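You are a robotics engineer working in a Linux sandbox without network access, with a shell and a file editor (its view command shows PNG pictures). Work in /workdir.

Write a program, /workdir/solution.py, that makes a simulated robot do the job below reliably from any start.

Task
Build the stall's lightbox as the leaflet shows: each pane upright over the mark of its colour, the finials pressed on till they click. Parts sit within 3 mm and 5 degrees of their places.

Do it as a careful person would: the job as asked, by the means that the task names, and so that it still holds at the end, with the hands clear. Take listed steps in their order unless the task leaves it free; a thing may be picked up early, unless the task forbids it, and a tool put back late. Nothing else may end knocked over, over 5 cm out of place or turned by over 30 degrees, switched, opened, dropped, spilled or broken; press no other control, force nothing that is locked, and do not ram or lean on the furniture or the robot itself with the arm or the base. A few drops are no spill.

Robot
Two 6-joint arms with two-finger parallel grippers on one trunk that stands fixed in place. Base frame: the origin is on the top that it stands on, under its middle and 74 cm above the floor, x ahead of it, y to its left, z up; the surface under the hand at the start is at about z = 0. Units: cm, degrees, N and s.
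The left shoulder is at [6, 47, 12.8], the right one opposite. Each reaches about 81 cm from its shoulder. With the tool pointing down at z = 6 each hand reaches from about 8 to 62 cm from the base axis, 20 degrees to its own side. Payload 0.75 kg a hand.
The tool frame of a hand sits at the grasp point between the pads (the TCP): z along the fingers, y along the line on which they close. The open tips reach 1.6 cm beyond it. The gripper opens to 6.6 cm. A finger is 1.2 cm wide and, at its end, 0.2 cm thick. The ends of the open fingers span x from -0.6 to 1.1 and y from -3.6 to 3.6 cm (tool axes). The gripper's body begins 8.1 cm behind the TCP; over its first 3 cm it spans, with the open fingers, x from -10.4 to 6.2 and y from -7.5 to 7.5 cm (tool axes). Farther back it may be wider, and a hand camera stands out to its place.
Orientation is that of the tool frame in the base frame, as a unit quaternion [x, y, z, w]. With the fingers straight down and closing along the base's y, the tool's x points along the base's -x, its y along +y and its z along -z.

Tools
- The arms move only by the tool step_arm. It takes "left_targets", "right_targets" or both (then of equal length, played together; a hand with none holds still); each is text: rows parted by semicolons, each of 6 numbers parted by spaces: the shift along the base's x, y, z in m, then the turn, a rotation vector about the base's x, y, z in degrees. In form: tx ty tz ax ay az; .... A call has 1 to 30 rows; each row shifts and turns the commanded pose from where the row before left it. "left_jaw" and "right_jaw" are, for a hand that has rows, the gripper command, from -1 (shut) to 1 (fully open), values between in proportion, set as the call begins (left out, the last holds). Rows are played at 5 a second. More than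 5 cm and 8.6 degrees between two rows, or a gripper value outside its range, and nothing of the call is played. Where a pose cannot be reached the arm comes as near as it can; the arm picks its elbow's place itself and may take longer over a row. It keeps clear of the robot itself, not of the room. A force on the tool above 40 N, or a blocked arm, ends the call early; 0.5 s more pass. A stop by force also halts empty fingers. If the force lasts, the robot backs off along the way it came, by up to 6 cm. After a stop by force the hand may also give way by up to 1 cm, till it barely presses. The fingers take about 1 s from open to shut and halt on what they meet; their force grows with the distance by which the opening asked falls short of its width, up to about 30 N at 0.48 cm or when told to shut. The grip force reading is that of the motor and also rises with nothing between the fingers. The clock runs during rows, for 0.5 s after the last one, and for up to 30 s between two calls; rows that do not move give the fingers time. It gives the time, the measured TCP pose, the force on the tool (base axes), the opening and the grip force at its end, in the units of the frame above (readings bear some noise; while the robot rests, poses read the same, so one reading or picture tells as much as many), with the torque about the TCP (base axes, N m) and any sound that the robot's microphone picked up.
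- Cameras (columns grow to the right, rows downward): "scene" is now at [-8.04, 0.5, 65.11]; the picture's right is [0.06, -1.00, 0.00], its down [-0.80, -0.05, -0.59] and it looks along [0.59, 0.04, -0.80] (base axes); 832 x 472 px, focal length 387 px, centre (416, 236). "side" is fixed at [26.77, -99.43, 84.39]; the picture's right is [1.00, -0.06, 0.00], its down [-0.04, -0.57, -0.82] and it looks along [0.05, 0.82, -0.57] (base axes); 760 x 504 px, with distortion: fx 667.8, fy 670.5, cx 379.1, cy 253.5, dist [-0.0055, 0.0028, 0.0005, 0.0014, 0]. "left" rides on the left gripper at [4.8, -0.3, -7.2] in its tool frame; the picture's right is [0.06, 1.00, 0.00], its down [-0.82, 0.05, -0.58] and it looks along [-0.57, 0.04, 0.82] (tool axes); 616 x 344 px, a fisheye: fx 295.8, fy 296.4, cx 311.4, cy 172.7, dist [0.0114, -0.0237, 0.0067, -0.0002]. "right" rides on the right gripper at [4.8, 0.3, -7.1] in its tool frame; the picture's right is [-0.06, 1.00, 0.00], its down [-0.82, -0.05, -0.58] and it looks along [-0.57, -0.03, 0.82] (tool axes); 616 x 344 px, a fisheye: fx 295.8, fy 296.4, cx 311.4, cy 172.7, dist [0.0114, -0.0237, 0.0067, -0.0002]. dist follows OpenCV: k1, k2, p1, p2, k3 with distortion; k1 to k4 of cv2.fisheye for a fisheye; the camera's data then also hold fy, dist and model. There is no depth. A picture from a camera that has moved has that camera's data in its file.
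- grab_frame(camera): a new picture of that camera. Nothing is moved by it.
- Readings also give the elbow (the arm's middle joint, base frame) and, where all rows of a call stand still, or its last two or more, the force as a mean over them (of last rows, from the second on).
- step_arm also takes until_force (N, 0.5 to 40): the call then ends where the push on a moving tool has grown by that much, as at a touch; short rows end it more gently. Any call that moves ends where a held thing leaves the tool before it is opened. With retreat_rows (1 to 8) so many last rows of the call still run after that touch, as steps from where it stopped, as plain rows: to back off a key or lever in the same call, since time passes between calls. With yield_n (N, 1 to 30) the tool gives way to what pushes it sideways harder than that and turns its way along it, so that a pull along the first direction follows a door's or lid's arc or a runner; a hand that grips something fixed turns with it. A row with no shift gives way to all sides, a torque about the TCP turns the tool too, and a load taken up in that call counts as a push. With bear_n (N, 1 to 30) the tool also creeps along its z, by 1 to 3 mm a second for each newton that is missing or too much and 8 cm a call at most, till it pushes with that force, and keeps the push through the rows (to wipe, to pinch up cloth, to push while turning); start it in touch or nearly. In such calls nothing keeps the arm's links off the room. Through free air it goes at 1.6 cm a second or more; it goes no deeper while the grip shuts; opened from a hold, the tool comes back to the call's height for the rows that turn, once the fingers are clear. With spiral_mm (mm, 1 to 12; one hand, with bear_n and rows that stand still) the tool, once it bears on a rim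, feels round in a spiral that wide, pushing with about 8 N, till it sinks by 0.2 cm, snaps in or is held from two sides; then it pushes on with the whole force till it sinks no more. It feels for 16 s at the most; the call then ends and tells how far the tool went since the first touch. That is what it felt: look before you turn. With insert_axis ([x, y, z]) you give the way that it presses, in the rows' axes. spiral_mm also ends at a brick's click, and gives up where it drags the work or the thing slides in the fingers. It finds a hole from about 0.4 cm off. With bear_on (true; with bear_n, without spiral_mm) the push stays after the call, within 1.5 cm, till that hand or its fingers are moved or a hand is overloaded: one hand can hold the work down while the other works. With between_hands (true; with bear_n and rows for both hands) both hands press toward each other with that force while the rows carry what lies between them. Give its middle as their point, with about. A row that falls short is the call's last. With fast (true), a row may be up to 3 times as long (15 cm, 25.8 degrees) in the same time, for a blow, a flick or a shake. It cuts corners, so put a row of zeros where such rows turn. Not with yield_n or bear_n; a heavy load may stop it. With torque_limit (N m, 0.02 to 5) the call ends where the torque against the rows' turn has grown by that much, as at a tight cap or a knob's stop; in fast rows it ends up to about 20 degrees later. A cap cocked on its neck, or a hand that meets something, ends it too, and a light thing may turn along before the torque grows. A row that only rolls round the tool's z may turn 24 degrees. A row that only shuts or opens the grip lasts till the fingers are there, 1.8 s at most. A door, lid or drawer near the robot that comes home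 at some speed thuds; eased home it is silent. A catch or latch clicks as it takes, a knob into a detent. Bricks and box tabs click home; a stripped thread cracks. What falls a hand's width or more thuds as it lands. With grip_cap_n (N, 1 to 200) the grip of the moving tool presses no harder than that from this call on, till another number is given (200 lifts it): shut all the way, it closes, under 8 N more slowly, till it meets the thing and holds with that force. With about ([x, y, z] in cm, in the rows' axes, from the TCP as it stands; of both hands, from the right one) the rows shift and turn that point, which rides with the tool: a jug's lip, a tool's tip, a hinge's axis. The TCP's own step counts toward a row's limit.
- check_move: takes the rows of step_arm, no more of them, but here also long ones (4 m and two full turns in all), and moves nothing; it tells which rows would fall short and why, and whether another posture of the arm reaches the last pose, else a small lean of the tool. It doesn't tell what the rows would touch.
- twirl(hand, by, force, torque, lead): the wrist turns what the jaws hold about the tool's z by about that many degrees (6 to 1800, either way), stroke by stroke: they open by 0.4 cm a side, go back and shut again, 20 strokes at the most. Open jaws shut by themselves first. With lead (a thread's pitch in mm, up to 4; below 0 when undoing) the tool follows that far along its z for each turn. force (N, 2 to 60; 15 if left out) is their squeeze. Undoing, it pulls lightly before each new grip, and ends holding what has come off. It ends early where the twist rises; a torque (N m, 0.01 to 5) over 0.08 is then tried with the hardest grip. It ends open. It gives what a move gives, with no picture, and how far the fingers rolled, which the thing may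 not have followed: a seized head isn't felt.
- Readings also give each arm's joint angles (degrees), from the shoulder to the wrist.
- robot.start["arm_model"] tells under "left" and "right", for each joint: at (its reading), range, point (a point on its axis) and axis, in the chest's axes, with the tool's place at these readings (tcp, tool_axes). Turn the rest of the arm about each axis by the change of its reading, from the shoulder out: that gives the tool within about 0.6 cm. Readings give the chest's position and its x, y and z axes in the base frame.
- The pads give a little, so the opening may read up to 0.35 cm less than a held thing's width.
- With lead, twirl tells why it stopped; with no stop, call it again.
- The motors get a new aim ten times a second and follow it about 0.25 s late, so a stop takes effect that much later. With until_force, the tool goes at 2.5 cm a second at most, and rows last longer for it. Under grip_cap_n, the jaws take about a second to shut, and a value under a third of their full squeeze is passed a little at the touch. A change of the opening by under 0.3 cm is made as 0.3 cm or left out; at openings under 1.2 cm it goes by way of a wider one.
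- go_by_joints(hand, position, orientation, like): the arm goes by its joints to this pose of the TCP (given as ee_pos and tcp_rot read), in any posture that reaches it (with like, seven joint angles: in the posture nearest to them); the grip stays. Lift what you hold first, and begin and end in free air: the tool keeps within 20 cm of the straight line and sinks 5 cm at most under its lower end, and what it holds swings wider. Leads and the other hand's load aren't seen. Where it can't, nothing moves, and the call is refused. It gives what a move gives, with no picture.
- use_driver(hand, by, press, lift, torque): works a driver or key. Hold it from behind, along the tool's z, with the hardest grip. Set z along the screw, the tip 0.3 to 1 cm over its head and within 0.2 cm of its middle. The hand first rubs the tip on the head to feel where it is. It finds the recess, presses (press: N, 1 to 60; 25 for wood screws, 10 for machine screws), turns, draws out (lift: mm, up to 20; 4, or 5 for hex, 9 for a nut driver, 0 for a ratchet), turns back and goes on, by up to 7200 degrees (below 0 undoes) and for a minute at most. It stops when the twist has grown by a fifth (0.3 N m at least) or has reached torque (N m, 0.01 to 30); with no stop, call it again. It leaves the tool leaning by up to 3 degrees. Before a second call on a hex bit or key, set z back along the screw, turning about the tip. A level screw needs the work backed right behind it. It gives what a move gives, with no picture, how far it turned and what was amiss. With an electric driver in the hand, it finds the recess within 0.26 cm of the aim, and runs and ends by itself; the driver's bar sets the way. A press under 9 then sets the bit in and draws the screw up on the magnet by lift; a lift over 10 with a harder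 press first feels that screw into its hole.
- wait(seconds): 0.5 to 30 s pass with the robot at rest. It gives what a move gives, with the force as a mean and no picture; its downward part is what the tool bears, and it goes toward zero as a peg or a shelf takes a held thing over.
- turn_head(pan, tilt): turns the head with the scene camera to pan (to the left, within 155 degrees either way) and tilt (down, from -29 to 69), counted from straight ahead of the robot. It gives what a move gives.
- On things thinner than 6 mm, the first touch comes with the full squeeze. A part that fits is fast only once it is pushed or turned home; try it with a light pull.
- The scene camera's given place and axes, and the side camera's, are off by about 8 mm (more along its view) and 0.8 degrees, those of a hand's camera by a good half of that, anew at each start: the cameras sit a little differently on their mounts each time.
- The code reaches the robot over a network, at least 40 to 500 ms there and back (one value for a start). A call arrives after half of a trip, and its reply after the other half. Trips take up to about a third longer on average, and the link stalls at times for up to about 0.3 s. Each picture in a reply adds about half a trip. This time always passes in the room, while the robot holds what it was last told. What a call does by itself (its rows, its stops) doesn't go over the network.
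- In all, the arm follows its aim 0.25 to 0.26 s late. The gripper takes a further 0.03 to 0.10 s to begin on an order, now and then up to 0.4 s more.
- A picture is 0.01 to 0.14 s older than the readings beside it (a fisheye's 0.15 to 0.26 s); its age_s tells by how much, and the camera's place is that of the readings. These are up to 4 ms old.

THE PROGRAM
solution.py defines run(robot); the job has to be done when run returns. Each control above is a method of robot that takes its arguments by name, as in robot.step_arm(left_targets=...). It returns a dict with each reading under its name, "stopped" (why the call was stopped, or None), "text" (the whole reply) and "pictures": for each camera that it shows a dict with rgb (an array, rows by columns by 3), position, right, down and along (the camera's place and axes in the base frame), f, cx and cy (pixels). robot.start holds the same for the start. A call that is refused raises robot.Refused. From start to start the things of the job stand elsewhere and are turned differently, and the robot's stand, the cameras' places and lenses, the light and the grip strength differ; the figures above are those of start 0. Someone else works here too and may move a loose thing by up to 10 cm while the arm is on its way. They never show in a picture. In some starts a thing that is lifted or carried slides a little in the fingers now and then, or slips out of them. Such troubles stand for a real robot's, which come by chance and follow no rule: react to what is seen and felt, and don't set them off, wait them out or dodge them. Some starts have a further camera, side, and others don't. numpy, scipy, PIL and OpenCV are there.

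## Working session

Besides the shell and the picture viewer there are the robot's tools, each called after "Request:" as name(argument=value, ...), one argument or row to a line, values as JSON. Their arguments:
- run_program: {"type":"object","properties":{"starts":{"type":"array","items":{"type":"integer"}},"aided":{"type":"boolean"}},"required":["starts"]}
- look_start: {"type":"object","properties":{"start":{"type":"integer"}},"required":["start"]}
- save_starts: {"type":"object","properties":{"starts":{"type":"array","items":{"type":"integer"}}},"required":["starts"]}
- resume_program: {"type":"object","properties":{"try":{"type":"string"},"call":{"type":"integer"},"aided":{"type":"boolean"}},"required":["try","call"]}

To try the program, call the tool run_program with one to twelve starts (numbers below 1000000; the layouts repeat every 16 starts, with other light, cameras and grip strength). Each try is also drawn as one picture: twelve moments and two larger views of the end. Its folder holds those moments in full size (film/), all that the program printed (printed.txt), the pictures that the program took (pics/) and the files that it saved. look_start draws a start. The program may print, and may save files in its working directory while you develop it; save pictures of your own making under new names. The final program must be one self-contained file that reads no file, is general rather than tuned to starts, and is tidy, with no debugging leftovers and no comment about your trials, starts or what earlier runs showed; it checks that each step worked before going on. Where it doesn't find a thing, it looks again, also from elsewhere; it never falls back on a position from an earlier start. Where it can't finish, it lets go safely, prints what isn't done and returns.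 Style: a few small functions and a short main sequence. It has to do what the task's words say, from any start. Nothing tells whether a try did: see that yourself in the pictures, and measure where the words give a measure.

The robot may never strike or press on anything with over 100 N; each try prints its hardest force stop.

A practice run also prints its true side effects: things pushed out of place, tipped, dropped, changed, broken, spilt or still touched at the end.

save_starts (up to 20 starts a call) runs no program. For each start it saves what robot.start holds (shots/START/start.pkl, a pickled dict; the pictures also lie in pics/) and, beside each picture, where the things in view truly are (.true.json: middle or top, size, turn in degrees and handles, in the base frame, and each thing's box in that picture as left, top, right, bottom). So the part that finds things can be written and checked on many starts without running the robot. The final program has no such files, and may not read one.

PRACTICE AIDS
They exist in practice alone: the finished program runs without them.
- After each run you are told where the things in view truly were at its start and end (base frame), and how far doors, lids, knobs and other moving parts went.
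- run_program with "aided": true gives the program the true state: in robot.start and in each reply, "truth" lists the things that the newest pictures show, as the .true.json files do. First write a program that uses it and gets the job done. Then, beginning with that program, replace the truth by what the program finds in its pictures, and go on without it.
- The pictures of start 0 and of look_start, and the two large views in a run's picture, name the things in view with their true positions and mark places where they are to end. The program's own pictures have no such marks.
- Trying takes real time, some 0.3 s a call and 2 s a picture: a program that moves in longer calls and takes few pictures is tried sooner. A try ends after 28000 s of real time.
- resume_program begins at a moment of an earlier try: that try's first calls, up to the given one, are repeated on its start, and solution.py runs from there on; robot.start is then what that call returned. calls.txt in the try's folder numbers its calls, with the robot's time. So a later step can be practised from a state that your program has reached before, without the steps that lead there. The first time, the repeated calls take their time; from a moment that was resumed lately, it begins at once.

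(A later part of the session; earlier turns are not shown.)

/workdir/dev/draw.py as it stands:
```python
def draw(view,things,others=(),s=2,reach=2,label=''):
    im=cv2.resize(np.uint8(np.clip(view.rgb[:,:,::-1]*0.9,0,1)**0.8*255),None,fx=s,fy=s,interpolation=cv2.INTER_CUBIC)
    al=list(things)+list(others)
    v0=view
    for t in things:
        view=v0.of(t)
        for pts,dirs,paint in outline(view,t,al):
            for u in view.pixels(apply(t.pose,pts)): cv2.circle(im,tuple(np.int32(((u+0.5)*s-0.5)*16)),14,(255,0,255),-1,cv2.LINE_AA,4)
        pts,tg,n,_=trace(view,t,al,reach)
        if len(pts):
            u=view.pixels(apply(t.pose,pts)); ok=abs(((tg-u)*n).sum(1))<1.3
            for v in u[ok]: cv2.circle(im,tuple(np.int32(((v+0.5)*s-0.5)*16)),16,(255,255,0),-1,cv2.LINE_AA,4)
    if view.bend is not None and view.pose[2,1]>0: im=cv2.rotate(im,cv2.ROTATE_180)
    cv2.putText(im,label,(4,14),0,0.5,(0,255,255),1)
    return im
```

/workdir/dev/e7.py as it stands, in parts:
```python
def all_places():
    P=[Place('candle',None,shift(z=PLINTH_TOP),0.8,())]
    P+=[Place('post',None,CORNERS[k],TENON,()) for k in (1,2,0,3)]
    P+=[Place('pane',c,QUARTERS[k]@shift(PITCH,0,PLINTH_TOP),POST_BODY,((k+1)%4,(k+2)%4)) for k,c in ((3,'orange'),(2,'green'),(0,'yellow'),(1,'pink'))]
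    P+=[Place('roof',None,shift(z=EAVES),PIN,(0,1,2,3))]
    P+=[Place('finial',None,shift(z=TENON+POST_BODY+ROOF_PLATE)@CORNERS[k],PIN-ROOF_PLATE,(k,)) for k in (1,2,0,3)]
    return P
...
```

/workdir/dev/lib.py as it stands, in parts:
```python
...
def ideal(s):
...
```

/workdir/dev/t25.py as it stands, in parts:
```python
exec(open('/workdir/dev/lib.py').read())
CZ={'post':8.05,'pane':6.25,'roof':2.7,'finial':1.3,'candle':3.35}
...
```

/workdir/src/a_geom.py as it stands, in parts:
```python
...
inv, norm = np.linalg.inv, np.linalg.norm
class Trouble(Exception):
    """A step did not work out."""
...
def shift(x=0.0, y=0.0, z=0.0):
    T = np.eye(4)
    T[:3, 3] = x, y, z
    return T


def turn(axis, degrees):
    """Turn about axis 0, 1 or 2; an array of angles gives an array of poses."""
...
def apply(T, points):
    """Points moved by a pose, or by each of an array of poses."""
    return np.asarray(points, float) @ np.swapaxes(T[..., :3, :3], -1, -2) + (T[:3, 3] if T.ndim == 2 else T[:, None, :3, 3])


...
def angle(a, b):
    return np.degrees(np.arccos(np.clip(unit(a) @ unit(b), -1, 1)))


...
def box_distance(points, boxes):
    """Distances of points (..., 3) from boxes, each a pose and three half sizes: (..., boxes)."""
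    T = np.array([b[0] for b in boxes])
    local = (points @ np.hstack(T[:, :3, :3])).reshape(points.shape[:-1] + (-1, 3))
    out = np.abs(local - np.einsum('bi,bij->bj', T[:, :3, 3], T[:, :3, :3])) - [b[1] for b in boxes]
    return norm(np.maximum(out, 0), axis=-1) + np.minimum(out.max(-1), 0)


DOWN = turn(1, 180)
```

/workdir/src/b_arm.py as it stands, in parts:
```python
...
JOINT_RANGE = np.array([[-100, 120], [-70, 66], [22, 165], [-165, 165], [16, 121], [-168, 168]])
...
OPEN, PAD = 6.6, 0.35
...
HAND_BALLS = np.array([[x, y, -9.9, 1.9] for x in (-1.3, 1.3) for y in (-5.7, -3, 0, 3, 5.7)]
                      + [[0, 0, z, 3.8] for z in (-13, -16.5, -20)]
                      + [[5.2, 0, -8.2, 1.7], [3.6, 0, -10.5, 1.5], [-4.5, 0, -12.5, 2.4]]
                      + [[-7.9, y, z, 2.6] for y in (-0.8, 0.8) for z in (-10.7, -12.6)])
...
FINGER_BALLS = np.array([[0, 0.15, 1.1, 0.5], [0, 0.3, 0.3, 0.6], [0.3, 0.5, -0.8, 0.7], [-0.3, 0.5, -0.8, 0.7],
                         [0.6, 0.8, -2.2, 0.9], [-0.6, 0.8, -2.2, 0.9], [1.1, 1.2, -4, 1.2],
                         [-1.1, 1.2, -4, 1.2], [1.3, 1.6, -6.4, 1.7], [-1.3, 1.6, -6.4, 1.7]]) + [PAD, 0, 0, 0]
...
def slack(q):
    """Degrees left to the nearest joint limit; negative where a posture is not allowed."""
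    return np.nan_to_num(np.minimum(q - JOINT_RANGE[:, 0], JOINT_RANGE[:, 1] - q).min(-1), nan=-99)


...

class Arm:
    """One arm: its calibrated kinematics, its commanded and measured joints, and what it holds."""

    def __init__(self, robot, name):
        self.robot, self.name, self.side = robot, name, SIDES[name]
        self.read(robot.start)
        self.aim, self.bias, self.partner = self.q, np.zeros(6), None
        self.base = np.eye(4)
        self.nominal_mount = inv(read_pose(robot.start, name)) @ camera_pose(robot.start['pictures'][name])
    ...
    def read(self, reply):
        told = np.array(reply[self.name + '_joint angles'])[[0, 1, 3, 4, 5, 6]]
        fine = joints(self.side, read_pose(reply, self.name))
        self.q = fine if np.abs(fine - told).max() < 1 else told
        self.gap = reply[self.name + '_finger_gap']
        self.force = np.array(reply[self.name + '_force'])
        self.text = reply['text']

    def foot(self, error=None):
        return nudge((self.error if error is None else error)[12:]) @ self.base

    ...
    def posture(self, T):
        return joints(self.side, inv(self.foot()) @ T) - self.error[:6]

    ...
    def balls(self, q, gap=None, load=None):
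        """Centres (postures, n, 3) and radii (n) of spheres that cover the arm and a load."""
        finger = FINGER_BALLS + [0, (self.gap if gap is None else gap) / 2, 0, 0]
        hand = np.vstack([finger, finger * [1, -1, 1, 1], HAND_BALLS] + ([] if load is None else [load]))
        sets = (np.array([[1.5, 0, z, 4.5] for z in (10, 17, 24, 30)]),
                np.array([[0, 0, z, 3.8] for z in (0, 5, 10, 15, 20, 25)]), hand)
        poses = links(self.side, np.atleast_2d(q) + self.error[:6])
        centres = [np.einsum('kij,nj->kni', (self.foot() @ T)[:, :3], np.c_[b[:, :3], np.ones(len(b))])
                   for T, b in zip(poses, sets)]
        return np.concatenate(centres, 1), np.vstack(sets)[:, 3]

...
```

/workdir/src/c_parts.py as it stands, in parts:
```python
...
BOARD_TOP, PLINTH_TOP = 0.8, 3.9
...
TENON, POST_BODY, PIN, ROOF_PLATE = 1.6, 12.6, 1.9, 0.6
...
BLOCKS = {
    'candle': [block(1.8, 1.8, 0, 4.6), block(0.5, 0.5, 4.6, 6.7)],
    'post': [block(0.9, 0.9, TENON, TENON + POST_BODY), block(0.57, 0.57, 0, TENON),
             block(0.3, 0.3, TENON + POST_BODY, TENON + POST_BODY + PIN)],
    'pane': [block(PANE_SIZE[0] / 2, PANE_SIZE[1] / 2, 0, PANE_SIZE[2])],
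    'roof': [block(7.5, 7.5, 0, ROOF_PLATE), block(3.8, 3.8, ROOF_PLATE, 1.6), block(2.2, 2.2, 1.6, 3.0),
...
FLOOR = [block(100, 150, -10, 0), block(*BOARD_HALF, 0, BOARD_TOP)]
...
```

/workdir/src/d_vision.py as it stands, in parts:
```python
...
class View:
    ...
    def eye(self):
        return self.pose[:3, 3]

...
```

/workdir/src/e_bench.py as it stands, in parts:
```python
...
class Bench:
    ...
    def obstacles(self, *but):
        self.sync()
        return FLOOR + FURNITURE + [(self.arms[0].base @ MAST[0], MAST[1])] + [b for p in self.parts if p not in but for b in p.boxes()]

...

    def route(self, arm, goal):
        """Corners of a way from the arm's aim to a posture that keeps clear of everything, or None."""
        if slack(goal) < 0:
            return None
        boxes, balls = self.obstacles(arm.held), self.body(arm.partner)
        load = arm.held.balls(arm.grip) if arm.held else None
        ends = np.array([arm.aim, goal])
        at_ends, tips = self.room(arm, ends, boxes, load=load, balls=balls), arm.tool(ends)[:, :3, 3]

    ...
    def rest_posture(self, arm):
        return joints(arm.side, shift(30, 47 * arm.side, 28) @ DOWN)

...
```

```bash
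cd /workdir; python3 - <<'E'
p='src/b_arm.py'; s=open(p).read()
s=s.replace('''    """Degrees left to the nearest joint limit; negative where a posture is not allowed."""
    return np.nan_to_num(np.minimum(q - JOINT_RANGE[:, 0], JOINT_RANGE[:, 1] - q).min(-1), nan=-99)
''','''    """Degrees left to the nearest joint limit; those of a nearly straight elbow give little reach and count less."""
    spare = np.minimum((q - JOINT_RANGE[:, 0]) * [1, 1, 0.3, 1, 1, 1], JOINT_RANGE[:, 1] - q)
    return np.nan_to_num(spare.min(-1), nan=-99)
''')
s=s.replace('''class Arm:''','''def hand_balls(gap):
    finger = FINGER_BALLS + [0, gap / 2, 0, 0]
    return np.vstack([finger, finger * [1, -1, 1, 1], HAND_BALLS])


class Arm:''')
s=s.replace('''        finger = FINGER_BALLS + [0, (self.gap if gap is None else gap) / 2, 0, 0]
        hand = np.vstack([finger, finger * [1, -1, 1, 1], HAND_BALLS] + ([] if load is None else [load]))
''','''        hand = np.vstack([hand_balls(self.gap if gap is None else gap)] + ([] if load is None else [load]))
''')
s=s.replace('''        centres = [np.einsum('kij,nj->kni', (self.foot() @ T)[:, :3], np.c_[b[:, :3], np.ones(len(b))])
                   for T, b in zip(poses, sets)]
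''','''        centres = [apply(self.foot() @ T, b[:, :3]) for T, b in zip(poses, sets)]
''')
open(p,'w').write(s)
E
cat > src/g_plan.py <<'E'


# ---------------------------------------------------------------- choosing a hand and a grasp

def grasps(points, azimuths, steepest, depth, cost):
    """Tool poses in a part's frame that pinch it at these points, and what each costs."""
    rows = list(itertools.product(points, azimuths, range(-steepest, steepest + 1, 10)))
    return (np.array([shift(*p) @ turn(2, a) @ turn(1, t) @ DOWN @ shift(-PAD, 0, -depth) for p, a, t in rows]),
            np.array([cost(p, abs(t)) for p, _, t in rows]))


ROUND = range(0, 360, 20)
GRASPS = {
    'candle': grasps([(0, 0, 3)], ROUND, 70, 0.3, lambda p, t: t / 40),
    'post': grasps([(0, 0, z) for z in (5, 7, 9, 11, 13)], range(0, 360, 90), 90, 0.3, lambda p, t: p[2] / 8 + t / 80),
    'pane': grasps([(0, y, z) for y in (-3.2, -1.6, 0, 1.6, 3.2) for z in (10, 11.3)], (90, 270), 80, 0.2,
                   lambda p, t: abs(p[1]) / 5 + t / 60),
    'roof': grasps([(0, 0, 4.3)], ROUND, 40, 0.6, lambda p, t: t / 20),
    'finial': grasps([(0, 0, 1.2)], (0, 180), 90, 1.1, lambda p, t: abs(t - 50) / 40),
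}
# For each kind: the opening to reach for it, its width, the turns that leave it the same,
# and how far over its joint it arrives.
OPENING = {'candle': 6.4, 'post': 3.4, 'pane': 2.2, 'roof': 4.6, 'finial': 3.2}
WIDTH = {'candle': 3.8, 'post': 1.8, 'pane': 0.4, 'roof': 2.05, 'finial': 1.7}
SYMMETRY = {'candle': ROUND, 'post': (0,), 'pane': (0, 180), 'roof': range(0, 360, 90), 'finial': ROUND}
HOVER = {'candle': 1.5, 'post': 1.5, 'pane': PIN + 1, 'roof': 1.5, 'finial': 1.5}
BACK, LIFT, LET_GO = shift(z=-6), shift(z=3.5), 1.4
DETOUR = 1.5

# A place for a part: `entry` is how far over it the part first meets what takes it, and
# `corners` are the posts that it goes onto or between.
Place = collections.namedtuple('Place', 'kind colour pose entry corners')
# `early` is how far over the goal a pane is let go, to slide down its grooves. Without a place, the
# part is only set down at the goal. With `giver`, a grasp and a pose, the other hand brings it first.
Plan = collections.namedtuple('Plan', 'cost arm part grasp place goal early giver', defaults=(0, None))


def rate(bench, arm, part, stations, gaps):
    """The cost of each row of tool poses that one arm is to pass through; infinite where it cannot."""
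    q = arm.posture(np.stack(stations, 1))
    spare = slack(q).min(1)
    cost = np.where((spare > 2.5) & (np.abs(np.diff(q, axis=1)).max((1, 2)) < 45), 4 / spare, np.inf)
    boxes, tightest = bench.obstacles(part), np.full(len(q), 9.0)
    for k, gap in enumerate(gaps):
        good = np.flatnonzero(np.isfinite(cost))
        if len(good):
            floor, room = (bench.room(arm, q[good, k], some, gap, margin=0.6) for some in (FLOOR, boxes[len(FLOOR):]))
            cost[good[(room <= 0) | (floor < -0.1)]] = np.inf
            tightest[good] = np.minimum(tightest[good], np.abs(room))
    return cost + 1 / (tightest + 0.4)


def rate_picks(bench, arm, part, poses):
    """The cost of each grasp with which the arm may take the part at each of these poses: (poses, grasps)."""
    grasp = GRASPS[part.kind][0]
    clear = (box_distance(apply(grasp, HAND_BALLS[:, :3]), BLOCKS[part.kind]).min(2) - HAND_BALLS[:, 3]).min(1) > 0.5
    at = (np.array(poses)[:, None] @ grasp).reshape(-1, 4, 4)
    cost = rate(bench, arm, part, [at, at @ BACK, LIFT @ at], (OPENING[part.kind], OPEN, WIDTH[part.kind]))
    return np.where(clear, cost.reshape(len(poses), -1), np.inf)


def placings(bench, arm, part, places):
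    """For each grasp, the best plan to bring the part, held so, into one of the places."""
    grasp, cost = GRASPS[part.kind]
    width, options, costs = WIDTH[part.kind], [], []
    for place in places:
        for spin, early in itertools.product(SYMMETRY[part.kind], (0, 1, 2, 3) if part.kind == 'pane' else (0,)):
            at = place.pose @ turn(2, spin) @ grasp
            heights = (place.entry + HOVER[part.kind], early, (place.entry + early) / 2)
            costs.append(cost + early / 2 + rate(bench, arm, part, [shift(z=z) @ at for z in heights] + [shift(z=early) @ at @ BACK],
                                                 (width, width + LET_GO, width, width + LET_GO)))
            options.append((place, place.pose @ turn(2, spin), early))
    return [Plan(c.min(), arm, part, G, *options[c.argmin()]) for G, c in zip(grasp, np.transpose(costs))]


def handover(bench, part, pick_costs, endings):
    """The best plan in which one hand picks the part up and passes it to the hand that places it."""
    taker, grasp = endings[0].arm, GRASPS[part.kind][0]
    giver, balls = taker.partner, hand_balls(OPENING[part.kind])
    middle = BLOCKS[part.kind][0][0]
    meetings = np.array([shift(x, y, z) @ turn(2, yaw) @ turn(0, lean) @ inv(middle) for x in (-16, -8) for y in (-12, 0, 12)
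                         for z in (20, 28) for yaw in range(0, 360, 30) for lean in (-40, 0, 40)])
    meetings = meetings[[(box_distance(apply(T, part.balls(np.eye(4))[:, :3]), bench.obstacles(part))).min() > 4 for T in meetings]]
    pairs = []
    for ending in sorted(endings, key=lambda plan: plan.cost)[:30]:
        for k in np.argsort(pick_costs)[:150]:
            apart = (cdist(apply(grasp[k], balls[:, :3]), apply(ending.grasp, balls[:, :3])) - balls[:, 3] - balls[:, 3:]).min()
            if apart > 1:
                pairs.append((ending.cost + pick_costs[k] + 1 / apart, k, ending))
    best = Plan(np.inf, *[None] * 5)
    for cost, k, ending in sorted(pairs, key=lambda pair: pair[0])[:25]:
        holds = ((giver, meetings @ grasp[k]), (taker, meetings @ ending.grasp))
        total = cost + DETOUR + sum(rate(bench, arm, part, [at, at @ BACK], (OPEN, OPEN)) - 0.3 for arm, at in holds)
        for m in np.argsort(total)[:5]:
            q = [arm.posture(np.array([at[m], at[m] @ BACK])) for arm, at in holds]
            if total[m] < best.cost and bench.apart(giver, *q, OPENING[part.kind]) > 0.8:
                best = ending._replace(cost=total[m], giver=(grasp[k], meetings[m]))
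    return best


def set_down(bench, part, pick_costs, endings):
    """The best plan to set the part down, as it lies, on a free spot from which it can be placed."""
    level = shift(z=BOARD_TOP) @ resting(part)
    spots = np.array([shift(x, y) @ turn(2, yaw) @ level for x in (-13, -6, 1) for y in range(-24, 25, 6) for yaw in range(0, 360, 30)])
    reach = norm(part.balls(np.eye(4))[:, :2], axis=1).max() + 3.5
    spots = spots[box_distance(spots[:, :3, 3] + Z, bench.obstacles(part)[len(FLOOR):]).min(1) > reach]
    best = Plan(np.inf, *[None] * 5)
    if len(spots):
        there = {arm: rate_picks(bench, arm, part, spots) for arm in bench.arms}
        onward = np.min([(there[arm] + [plan.cost for plan in endings[arm]]).min(1) for arm in bench.arms], axis=0)
        for arm in bench.arms:
            total = pick_costs[arm] + there[arm] + onward[:, None] + DETOUR
            s, g = np.unravel_index(total.argmin(), total.shape)
            if total[s, g] < best.cost:
                best = Plan(total[s, g], arm, part, GRASPS[part.kind][0][g], None, spots[s])
    return best


def resting(part):
    """The pose in which the part stands or lies on a level top at z = 0."""
    if part.pose[2, 2] > 0.7:
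        return np.eye(4)
    return shift(z=WIDTH[part.kind] / 2) @ turn(1, 90)


def choose(bench, parts, places):
    """The best plan that takes one of these like parts to one of these places, or nearer to it."""
    found = []
    for part in parts:
        if part is parts[0]:
            endings = {arm: placings(bench, arm, part, places) for arm in bench.arms}
        endings = {arm: [plan._replace(part=part) for plan in endings[arm]] for arm in bench.arms}
        picks = {arm: rate_picks(bench, arm, part, [part.pose])[0] for arm in bench.arms}
        direct = min((plan._replace(cost=plan.cost + cost) for arm in bench.arms for plan, cost in zip(endings[arm], picks[arm])),
                     key=lambda plan: plan.cost)
        found.append((direct, picks, endings))
    options = [direct for direct, _, _ in found]
    floor = min(plan.cost for arm in bench.arms for plan in found[0][2][arm])
    if min(plan.cost for plan in options) > floor + DETOUR + 1:
        for direct, picks, endings in found:
            if direct.part.kind in ('pane', 'post'):
                options += [handover(bench, direct.part, picks[arm.partner], endings[arm]) for arm in bench.arms]
            else:
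                options.append(set_down(bench, direct.part, picks, endings))
    best = min(options, key=lambda plan: plan.cost)
    if not np.isfinite(best.cost):
        raise Trouble('no hand can bring the %s to its place' % parts[0])
    return best
E
python3 - <<'E'
p='/workdir/src/e_bench.py'; s=open(p).read()
s=s.replace('''    def route(self, arm, goal):''','''    def apart(self, arm, postures, other_postures, gap):
        """The least distance between the arm and its partner, each in any of its postures."""
        (a, radii), (b, _) = arm.balls(postures, gap), arm.partner.balls(other_postures, gap)
        return min((cdist(p, r) - radii - radii[:, None]).min() for p in a for r in b)

    def route(self, arm, goal):''')
open(p,'w').write(s)
E
cat > dev/t26.py <<'E'
exec(open('/workdir/dev/lib.py').read())
src=open('/workdir/dev/e7.py').read(); exec(src[:src.index('RESUME')])
for s in map(int,sys.argv[1:]):
    b,C=ideal(s); P=all_places(); out=[]; t0=time.time()
    for a in b.arms: a.q=a.aim=b.rest_posture(a)
    groups=[[p] for p in P[:10]]+[P[10:]]
    for g in groups:
        g=list(g)
        for _ in range(10):
            if not g: break
            parts=[p for p in b.parts if p.kind==g[0].kind and p.colour==g[0].colour and not p.placed]
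            if not parts: out.append('none'); break
            try: p=choose(b,parts,g)
            except Trouble as t: out.append('NO '+str(parts[0])); parts[0].placed=True; parts[0].pose=g[0].pose; g.pop(0); continue
            T=p.goal@p.grasp; out.append('%s%s%s %.1f/%d%s'%(str(p.part)[:3],'>' if p.giver else '_' if p.place is None else ' ',p.arm.name[0].upper(),p.cost,angle(T[:3,2],-Z),'e%d'%p.early if p.early else ''))
            p.part.pose=p.goal
            if p.place is not None: p.part.placed=True; g=[x for x in g if x is not p.place]
    print(s,'y%d'%C[1],' | '.join(out),'%.0fs'%(time.time()-t0),flush=True)
E
timeout 550 python3 dev/t26.py 0 2 4 5
```

```text
0 y2 can R 1.5/10 | pos L 3.2/50 | pos L 2.5/10 | pos L 2.4/30 | pos L 2.0/0 | ora R 3.0/40e1 | gre R 2.4/30 | yel R 3.6/50e1 | pin>L 4.3/20 | roo L 1.9/20 | fin R 2.2/50 | fin L 2.3/40 | fin R 2.5/80 | NO finial 11s
2 y-3 can R 1.3/0 | pos L 3.2/50 | pos L 2.9/20 | pos L 3.1/50 | pos L 2.1/30 | ora R 1.8/20 | gre R 1.8/20 | yel R 3.0/40e1 | pin R 4.2/60e2 | roo L 2.4/30 | fin L 1.8/50 | fin R 2.3/60 | fin R 2.6/60 | fin R 3.8/60 6s
4 y12 can L 1.0/0 | pos L 2.7/10 | pos L 2.1/0 | pos L 2.4/0 | pos L 2.3/0 | ora>L 4.6/30 | gre R 4.0/50e1 | yel L 2.6/30 | pin>L 3.4/0 | roo L 1.0/0 | fin R 1.9/50 | fin L 2.1/60 | fin L 2.3/50 | fin R 3.1/80 14s
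5 y7 can L 1.3/0 | pos L 3.0/20 | pos L 2.2/10 | pos L 2.7/10 | pos L 2.3/0 | ora R 4.4/50e1 | gre R 3.2/40e1 | yel L 3.6/40e1 | pin>L 3.7/10 | roo L 1.4/10 | fin R 2.4/60 | fin R 2.4/50 | fin R 2.8/60 | fin L 2.9/80 9s
```

```bash
cd /workdir; ls; wc -l src/*.py dev/*.py; cat src/a_geom.py src/b_arm.py
```

```text
__pycache__
dev
m0.png
m1.png
pics
runs
shots
solution.py
src
start0
tab.py
v.png
v2.png
    92 src/a_geom.py
   173 src/b_arm.py
    81 src/c_parts.py
   326 src/d_vision.py
   151 src/e_bench.py
    77 src/f_survey.py
   148 src/g_plan.py
   219 src/h_handle.py
    34 dev/base0.py
    45 dev/base1.py
    32 dev/cam0.py
    82 dev/dbg.py
    15 dev/draw.py
    26 dev/e2.py
    54 dev/e3.py
    31 dev/e4.py
    32 dev/e5.py
    38 dev/e6.py
    28 dev/e7.py
    16 dev/e8.py
    25 dev/e9.py
     7 dev/guard.py
    35 dev/kin.py
    39 dev/lib.py
    18 dev/mont.py
    73 dev/pl0.py
    10 dev/plot.py
    17 dev/refit.py
    20 dev/t1.py
    15 dev/t10.py
    38 dev/t11.py
     8 dev/t12.py
     8 dev/t13.py
    19 dev/t14.py
    20 dev/t15.py
    20 dev/t16.py
    13 dev/t17.py
    17 dev/t18.py
    19 dev/t19.py
    16 dev/t2.py
    17 dev/t20.py
    10 dev/t21.py
    35 dev/t22.py
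    15 dev/t23.py
    11 dev/t24.py
    22 dev/t25.py
    18 dev/t26.py
    17 dev/t3.py
     8 dev/t4.py
    16 dev/t5.py
    32 dev/t6.py
    34 dev/t7.py
    15 dev/t8.py
    27 dev/t9.py
    28 dev/t9b.py
  2442 total
"""Builds the stall lightbox: candle, posts, panes, roof, finials.

Units are cm and degrees. Poses are 4x4 matrices in the plinth's frame: its origin is on the
table under the plinth's middle, its axes run along the plinth's sides. The plinth also serves
as the target on which both arms and their cameras are calibrated.
"""
import collections
import copy
import functools
import itertools

import cv2
import numpy as np
from scipy.ndimage import gaussian_filter1d
from scipy.optimize import least_squares
from scipy.spatial.distance import cdist
from scipy.spatial.transform import Rotation

X, Y, Z = np.eye(3)
inv, norm = np.linalg.inv, np.linalg.norm


class Trouble(Exception):
    """A step did not work out."""


# ---------------------------------------------------------------- geometry

def shift(x=0.0, y=0.0, z=0.0):
    T = np.eye(4)
    T[:3, 3] = x, y, z
    return T


def turn(axis, degrees):
    """Turn about axis 0, 1 or 2; an array of angles gives an array of poses."""
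    a = np.radians(degrees)
    T = np.zeros(np.shape(a) + (4, 4)) + np.eye(4)
    i, j = (axis + 1) % 3, (axis + 2) % 3
    T[..., i, i] = T[..., j, j] = np.cos(a)
    T[..., j, i], T[..., i, j] = np.sin(a), -np.sin(a)
    return T


def nudge(v):
    """Pose from a shift and a rotation vector in degrees; rows of them give an array of poses."""
    v = np.array(v, float)
    T = np.zeros(v.shape[:-1] + (4, 4)) + np.eye(4)
    T[..., :3, :3], T[..., :3, 3] = Rotation.from_rotvec(v[..., 3:], degrees=True).as_matrix(), v[..., :3]
    return T


def unnudge(T):
    return np.r_[T[:3, 3], Rotation.from_matrix(T[:3, :3]).as_rotvec(degrees=True)]


def gap_between(A, B):
    """Shift and turn, in the outer axes, that take pose A to pose B."""
    return np.r_[B[:3, 3] - A[:3, 3], unnudge(B @ inv(A))[3:]]


def moved(T, v):
    """Pose T shifted, and turned about its own origin, in the outer axes."""
    return shift(*T[:3, 3]) @ nudge(v) @ shift(*-T[:3, 3]) @ T


def apply(T, points):
    """Points moved by a pose, or by each of an array of poses."""
    return np.asarray(points, float) @ np.swapaxes(T[..., :3, :3], -1, -2) + (T[:3, 3] if T.ndim == 2 else T[:, None, :3, 3])


def unit(v):
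    return v / (norm(v, axis=-1, keepdims=True) + 1e-12)


def angle(a, b):
    return np.degrees(np.arccos(np.clip(unit(a) @ unit(b), -1, 1)))


def heading(v):
    return np.degrees(np.arctan2(v[1], v[0]))


def box_distance(points, boxes):
    """Distances of points (..., 3) from boxes, each a pose and three half sizes: (..., boxes)."""
    T = np.array([b[0] for b in boxes])
    local = (points @ np.hstack(T[:, :3, :3])).reshape(points.shape[:-1] + (-1, 3))
    out = np.abs(local - np.einsum('bi,bij->bj', T[:, :3, 3], T[:, :3, :3])) - [b[1] for b in boxes]
    return norm(np.maximum(out, 0), axis=-1) + np.minimum(out.max(-1), 0)


DOWN = turn(1, 180)


# ---------------------------------------------------------------- the arms

SIDES = {'left': 1, 'right': -1}
SHOULDER = (6.0, 47.0, 12.8)
CRANK, UPPER_ARM, FOREARM, HAND = 5.955, 30.0, 30.0, 20.0
JOINT_RANGE = np.array([[-100, 120], [-70, 66], [22, 165], [-165, 165], [16, 121], [-168, 168]])
# By how many degrees each joint lags behind its aim.
FRICTION = np.array([0.33, 0.68, 0.45, 0.2, 0.12, 0.28])
OPEN, PAD = 6.6, 0.35
# Spheres (x, y, z, radius) in the tool frame: rail, motor and wrist, camera, bracket.
HAND_BALLS = np.array([[x, y, -9.9, 1.9] for x in (-1.3, 1.3) for y in (-5.7, -3, 0, 3, 5.7)]
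                      + [[0, 0, z, 3.8] for z in (-13, -16.5, -20)]
                      + [[5.2, 0, -8.2, 1.7], [3.6, 0, -10.5, 1.5], [-4.5, 0, -12.5, 2.4]]
                      + [[-7.9, y, z, 2.6] for y in (-0.8, 0.8) for z in (-10.7, -12.6)])
# The same for one finger, with y counted from its pad.
FINGER_BALLS = np.array([[0, 0.15, 1.1, 0.5], [0, 0.3, 0.3, 0.6], [0.3, 0.5, -0.8, 0.7], [-0.3, 0.5, -0.8, 0.7],
                         [0.6, 0.8, -2.2, 0.9], [-0.6, 0.8, -2.2, 0.9], [1.1, 1.2, -4, 1.2],
                         [-1.1, 1.2, -4, 1.2], [1.3, 1.6, -6.4, 1.7], [-1.3, 1.6, -6.4, 1.7]]) + [PAD, 0, 0, 0]
# How far joint zeros, the camera's mount and the arm's foot may be off.
CALIBRATION_SPREAD = np.r_[1.2, 1, 1, 2.5, 1.5, 1.5, [0.5] * 3, [0.5] * 3, 0.8, 0.8, 0.2, 0.3, 0.3, 1]


def links(side, q):
    """Poses of the shoulder, the elbow and the tool in the base frame, for one or many postures."""
    q = np.moveaxis(np.asarray(q, float), -1, 0)
    shoulder = shift(SHOULDER[0], side * SHOULDER[1], SHOULDER[2]) @ turn(2, -side * q[0]) @ turn(1, q[1])
    elbow = shoulder @ shift(CRANK, 0, UPPER_ARM) @ turn(1, q[2])
    wrist = elbow @ shift(z=FOREARM) @ turn(2, -side * q[3]) @ turn(1, q[4]) @ turn(2, -side * q[5])
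    return shoulder, elbow, wrist @ shift(z=HAND)


def joints(side, T):
    """The elbow-up postures for tool poses in the base frame; NaN where they are out of reach."""
    w = T[..., :3, 3] - HAND * T[..., :3, 2] - np.multiply(SHOULDER, (1, side, 1))
    x, y, z = np.moveaxis(w, -1, 0)
    upper, kink = np.hypot(CRANK, UPPER_ARM), np.arctan2(CRANK, UPPER_ARM)
    cos = (x * x + y * y + z * z - upper ** 2 - FOREARM ** 2) / (2 * upper * FOREARM)
    bend = np.arccos(np.where(np.abs(cos) <= 1, cos, np.nan))
    swing = np.arctan2(y, x)
    lean = np.arctan2(np.hypot(x, y), z) - np.arctan2(FOREARM * np.sin(bend), upper + FOREARM * cos)
    W = turn(1, -np.degrees(lean + bend)) @ turn(2, -np.degrees(swing)) @ T
    return np.degrees(np.stack([-side * swing, lean - kink, bend + kink, -side * np.arctan2(W[..., 1, 2], W[..., 0, 2]),
                                np.arccos(np.clip(W[..., 2, 2], -1, 1)),
                                -side * np.arctan2(W[..., 2, 1], -W[..., 2, 0])], -1))


def slack(q):
    """Degrees left to the nearest joint limit; those of a nearly straight elbow give little reach and count less."""
    spare = np.minimum((q - JOINT_RANGE[:, 0]) * [1, 1, 0.3, 1, 1, 1], JOINT_RANGE[:, 1] - q)
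    return np.nan_to_num(spare.min(-1), nan=-99)


def read_pose(reply, name):
    T = shift(*reply[name + '_ee_pos'])
    T[:3, :3] = Rotation.from_quat(reply[name + '_tcp_rot']).as_matrix()
    return T


def camera_pose(picture):
    T = shift(*picture['position'])
    T[:3, :3] = Rotation.from_matrix(np.column_stack([picture[k] for k in ('right', 'down', 'along')])).as_matrix()
    return T


def hand_balls(gap):
    finger = FINGER_BALLS + [0, gap / 2, 0, 0]
    return np.vstack([finger, finger * [1, -1, 1, 1], HAND_BALLS])


class Arm:
    """One arm: its calibrated kinematics, its commanded and measured joints, and what it holds."""

    def __init__(self, robot, name):
        self.robot, self.name, self.side = robot, name, SIDES[name]
        self.read(robot.start)
        self.aim, self.bias, self.partner = self.q, np.zeros(6), None
        self.base = np.eye(4)
        self.nominal_mount = inv(read_pose(robot.start, name)) @ camera_pose(robot.start['pictures'][name])
        self.error = np.zeros(18)
        self.sightings, self.finger_sightings = [], []
        self.held, self.grip, self.open_view = None, None, None

    def read(self, reply):
        told = np.array(reply[self.name + '_joint angles'])[[0, 1, 3, 4, 5, 6]]
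        fine = joints(self.side, read_pose(reply, self.name))
        self.q = fine if np.abs(fine - told).max() < 1 else told
        self.gap = reply[self.name + '_finger_gap']
        self.force = np.array(reply[self.name + '_force'])
        self.text = reply['text']

    def foot(self, error=None):
        return nudge((self.error if error is None else error)[12:]) @ self.base

    def mount(self, error=None):
        return self.nominal_mount @ nudge((self.error if error is None else error)[6:12])

    def tool(self, q=None, error=None):
        q, error = self.q if q is None else q, self.error if error is None else error
        return self.foot(error) @ links(self.side, q + error[:6])[2]

    def posture(self, T):
        return joints(self.side, inv(self.foot()) @ T) - self.error[:6]

    def load_pose(self):
        return self.tool() @ self.grip

    def balls(self, q, gap=None, load=None):
        """Centres (postures, n, 3) and radii (n) of spheres that cover the arm and a load."""
        hand = np.vstack([hand_balls(self.gap if gap is None else gap)] + ([] if load is None else [load]))
        sets = (np.array([[1.5, 0, z, 4.5] for z in (10, 17, 24, 30)]),
                np.array([[0, 0, z, 3.8] for z in (0, 5, 10, 15, 20, 25)]), hand)
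        poses = links(self.side, np.atleast_2d(q) + self.error[:6])
        centres = [apply(self.foot() @ T, b[:, :3]) for T, b in zip(poses, sets)]
        return np.concatenate(centres, 1), np.vstack(sets)[:, 3]

    def play(self, postures, opening=None, **options):
        """Sends postures as rows, one after the other."""
        if (slack(np.array(postures)) < -3).any():
            raise Trouble('a pose is out of the %s arm\'s reach' % self.name)
        poses = links(self.side, np.vstack([self.aim, postures]))[2]
        rows = [' '.join('%.7f' % v for v in gap_between(a, b) / [100, 100, 100, 1, 1, 1])
                for a, b in zip(poses, poses[1:])]
        if opening is not None:
            options[self.name + '_jaw'] = float(np.clip(2 * opening / OPEN - 1, -1, 1))
        for i in range(0, len(rows), 30):
            reply = self.robot.step_arm(**{self.name + '_targets': '; '.join(rows[i:i + 30])}, **options)
            self.read(reply)
            self.partner.read(reply)
            if reply['stopped'] or 'out of reach' in reply['text']:
                self.aim = self.q
                raise Trouble('the %s arm was stopped: %s' % (self.name, reply['stopped']))
        self.aim = np.array(postures[-1], float)

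    def follow(self, corners, speed=1.0, **options):
        """Moves through postures along straight lines in joint space, easing in and out."""
        corners = np.vstack([self.aim, corners])
        dense = np.vstack([np.linspace(a, b, 40, endpoint=False) for a, b in zip(corners, corners[1:])] + [corners[-1]])
        T = links(self.side, dense)[2]
        turned = np.degrees(norm(np.diff(T[:, :3, :3], axis=0), axis=(1, 2))) / np.sqrt(2)
        cost = np.max([norm(np.diff(T[:, :3, 3], axis=0), axis=1) / 3.5, turned / 6.4,
                       np.abs(np.diff(dense, axis=0)).max(1) / 9], axis=0)
        way = np.r_[0, np.cumsum(cost + 1e-9)] / speed
        steps = np.r_[0.5, np.ones(max(0, int(np.ceil(way[-1] - 1)))), 0.5]
        marks = np.cumsum(steps) / steps.sum() * way[-1]
        self.play(np.column_stack([np.interp(marks, way, column) for column in dense.T]), **options)
        self.bias = self.aim - self.q - 0.7 * FRICTION * np.clip((corners[-1] - corners[-2]) / 2, -1, 1)

    def creep(self, T, learn=0.6, push=0.0, **options):
        """Moves the tool along a straight line, leading each joint by its friction.

        In free air, `learn` is the share of the miss at the end that corrects later moves.
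        """
        start = self.tool()
        v = gap_between(start, T)
        rows = int(np.ceil(max(2, norm(v[:3]) / 0.8 + 1.5, norm(v[3:]) / 3)))
        shares = np.linspace(0, 1, rows + 1)
        path = self.posture(np.array([moved(start, v * s) for s in shares + 0.3 * shares * (1 - shares)]))
        way = np.clip(np.diff(path, axis=0) * rows / 0.12, -1, 1)
        self.play(path[1:] + self.bias + FRICTION * way + push, **options)
        self.bias = self.bias + learn * np.clip(path[-1] - self.q, -1, 1)

    def settle(self, T, held=np.eye(4), within=0.07):
        """Creeps till the tool, or a point that rides with it, stands over its goal."""
        for _ in range(4):
            self.creep(T)
            miss = gap_between(self.tool() @ held, T @ held)
            if norm(miss[:3] * [1, 1, 0.5]) < within:
                return

    def jaws(self, opening):
        self.play([self.aim] * int(2 + abs(opening - self.gap)), opening)
```

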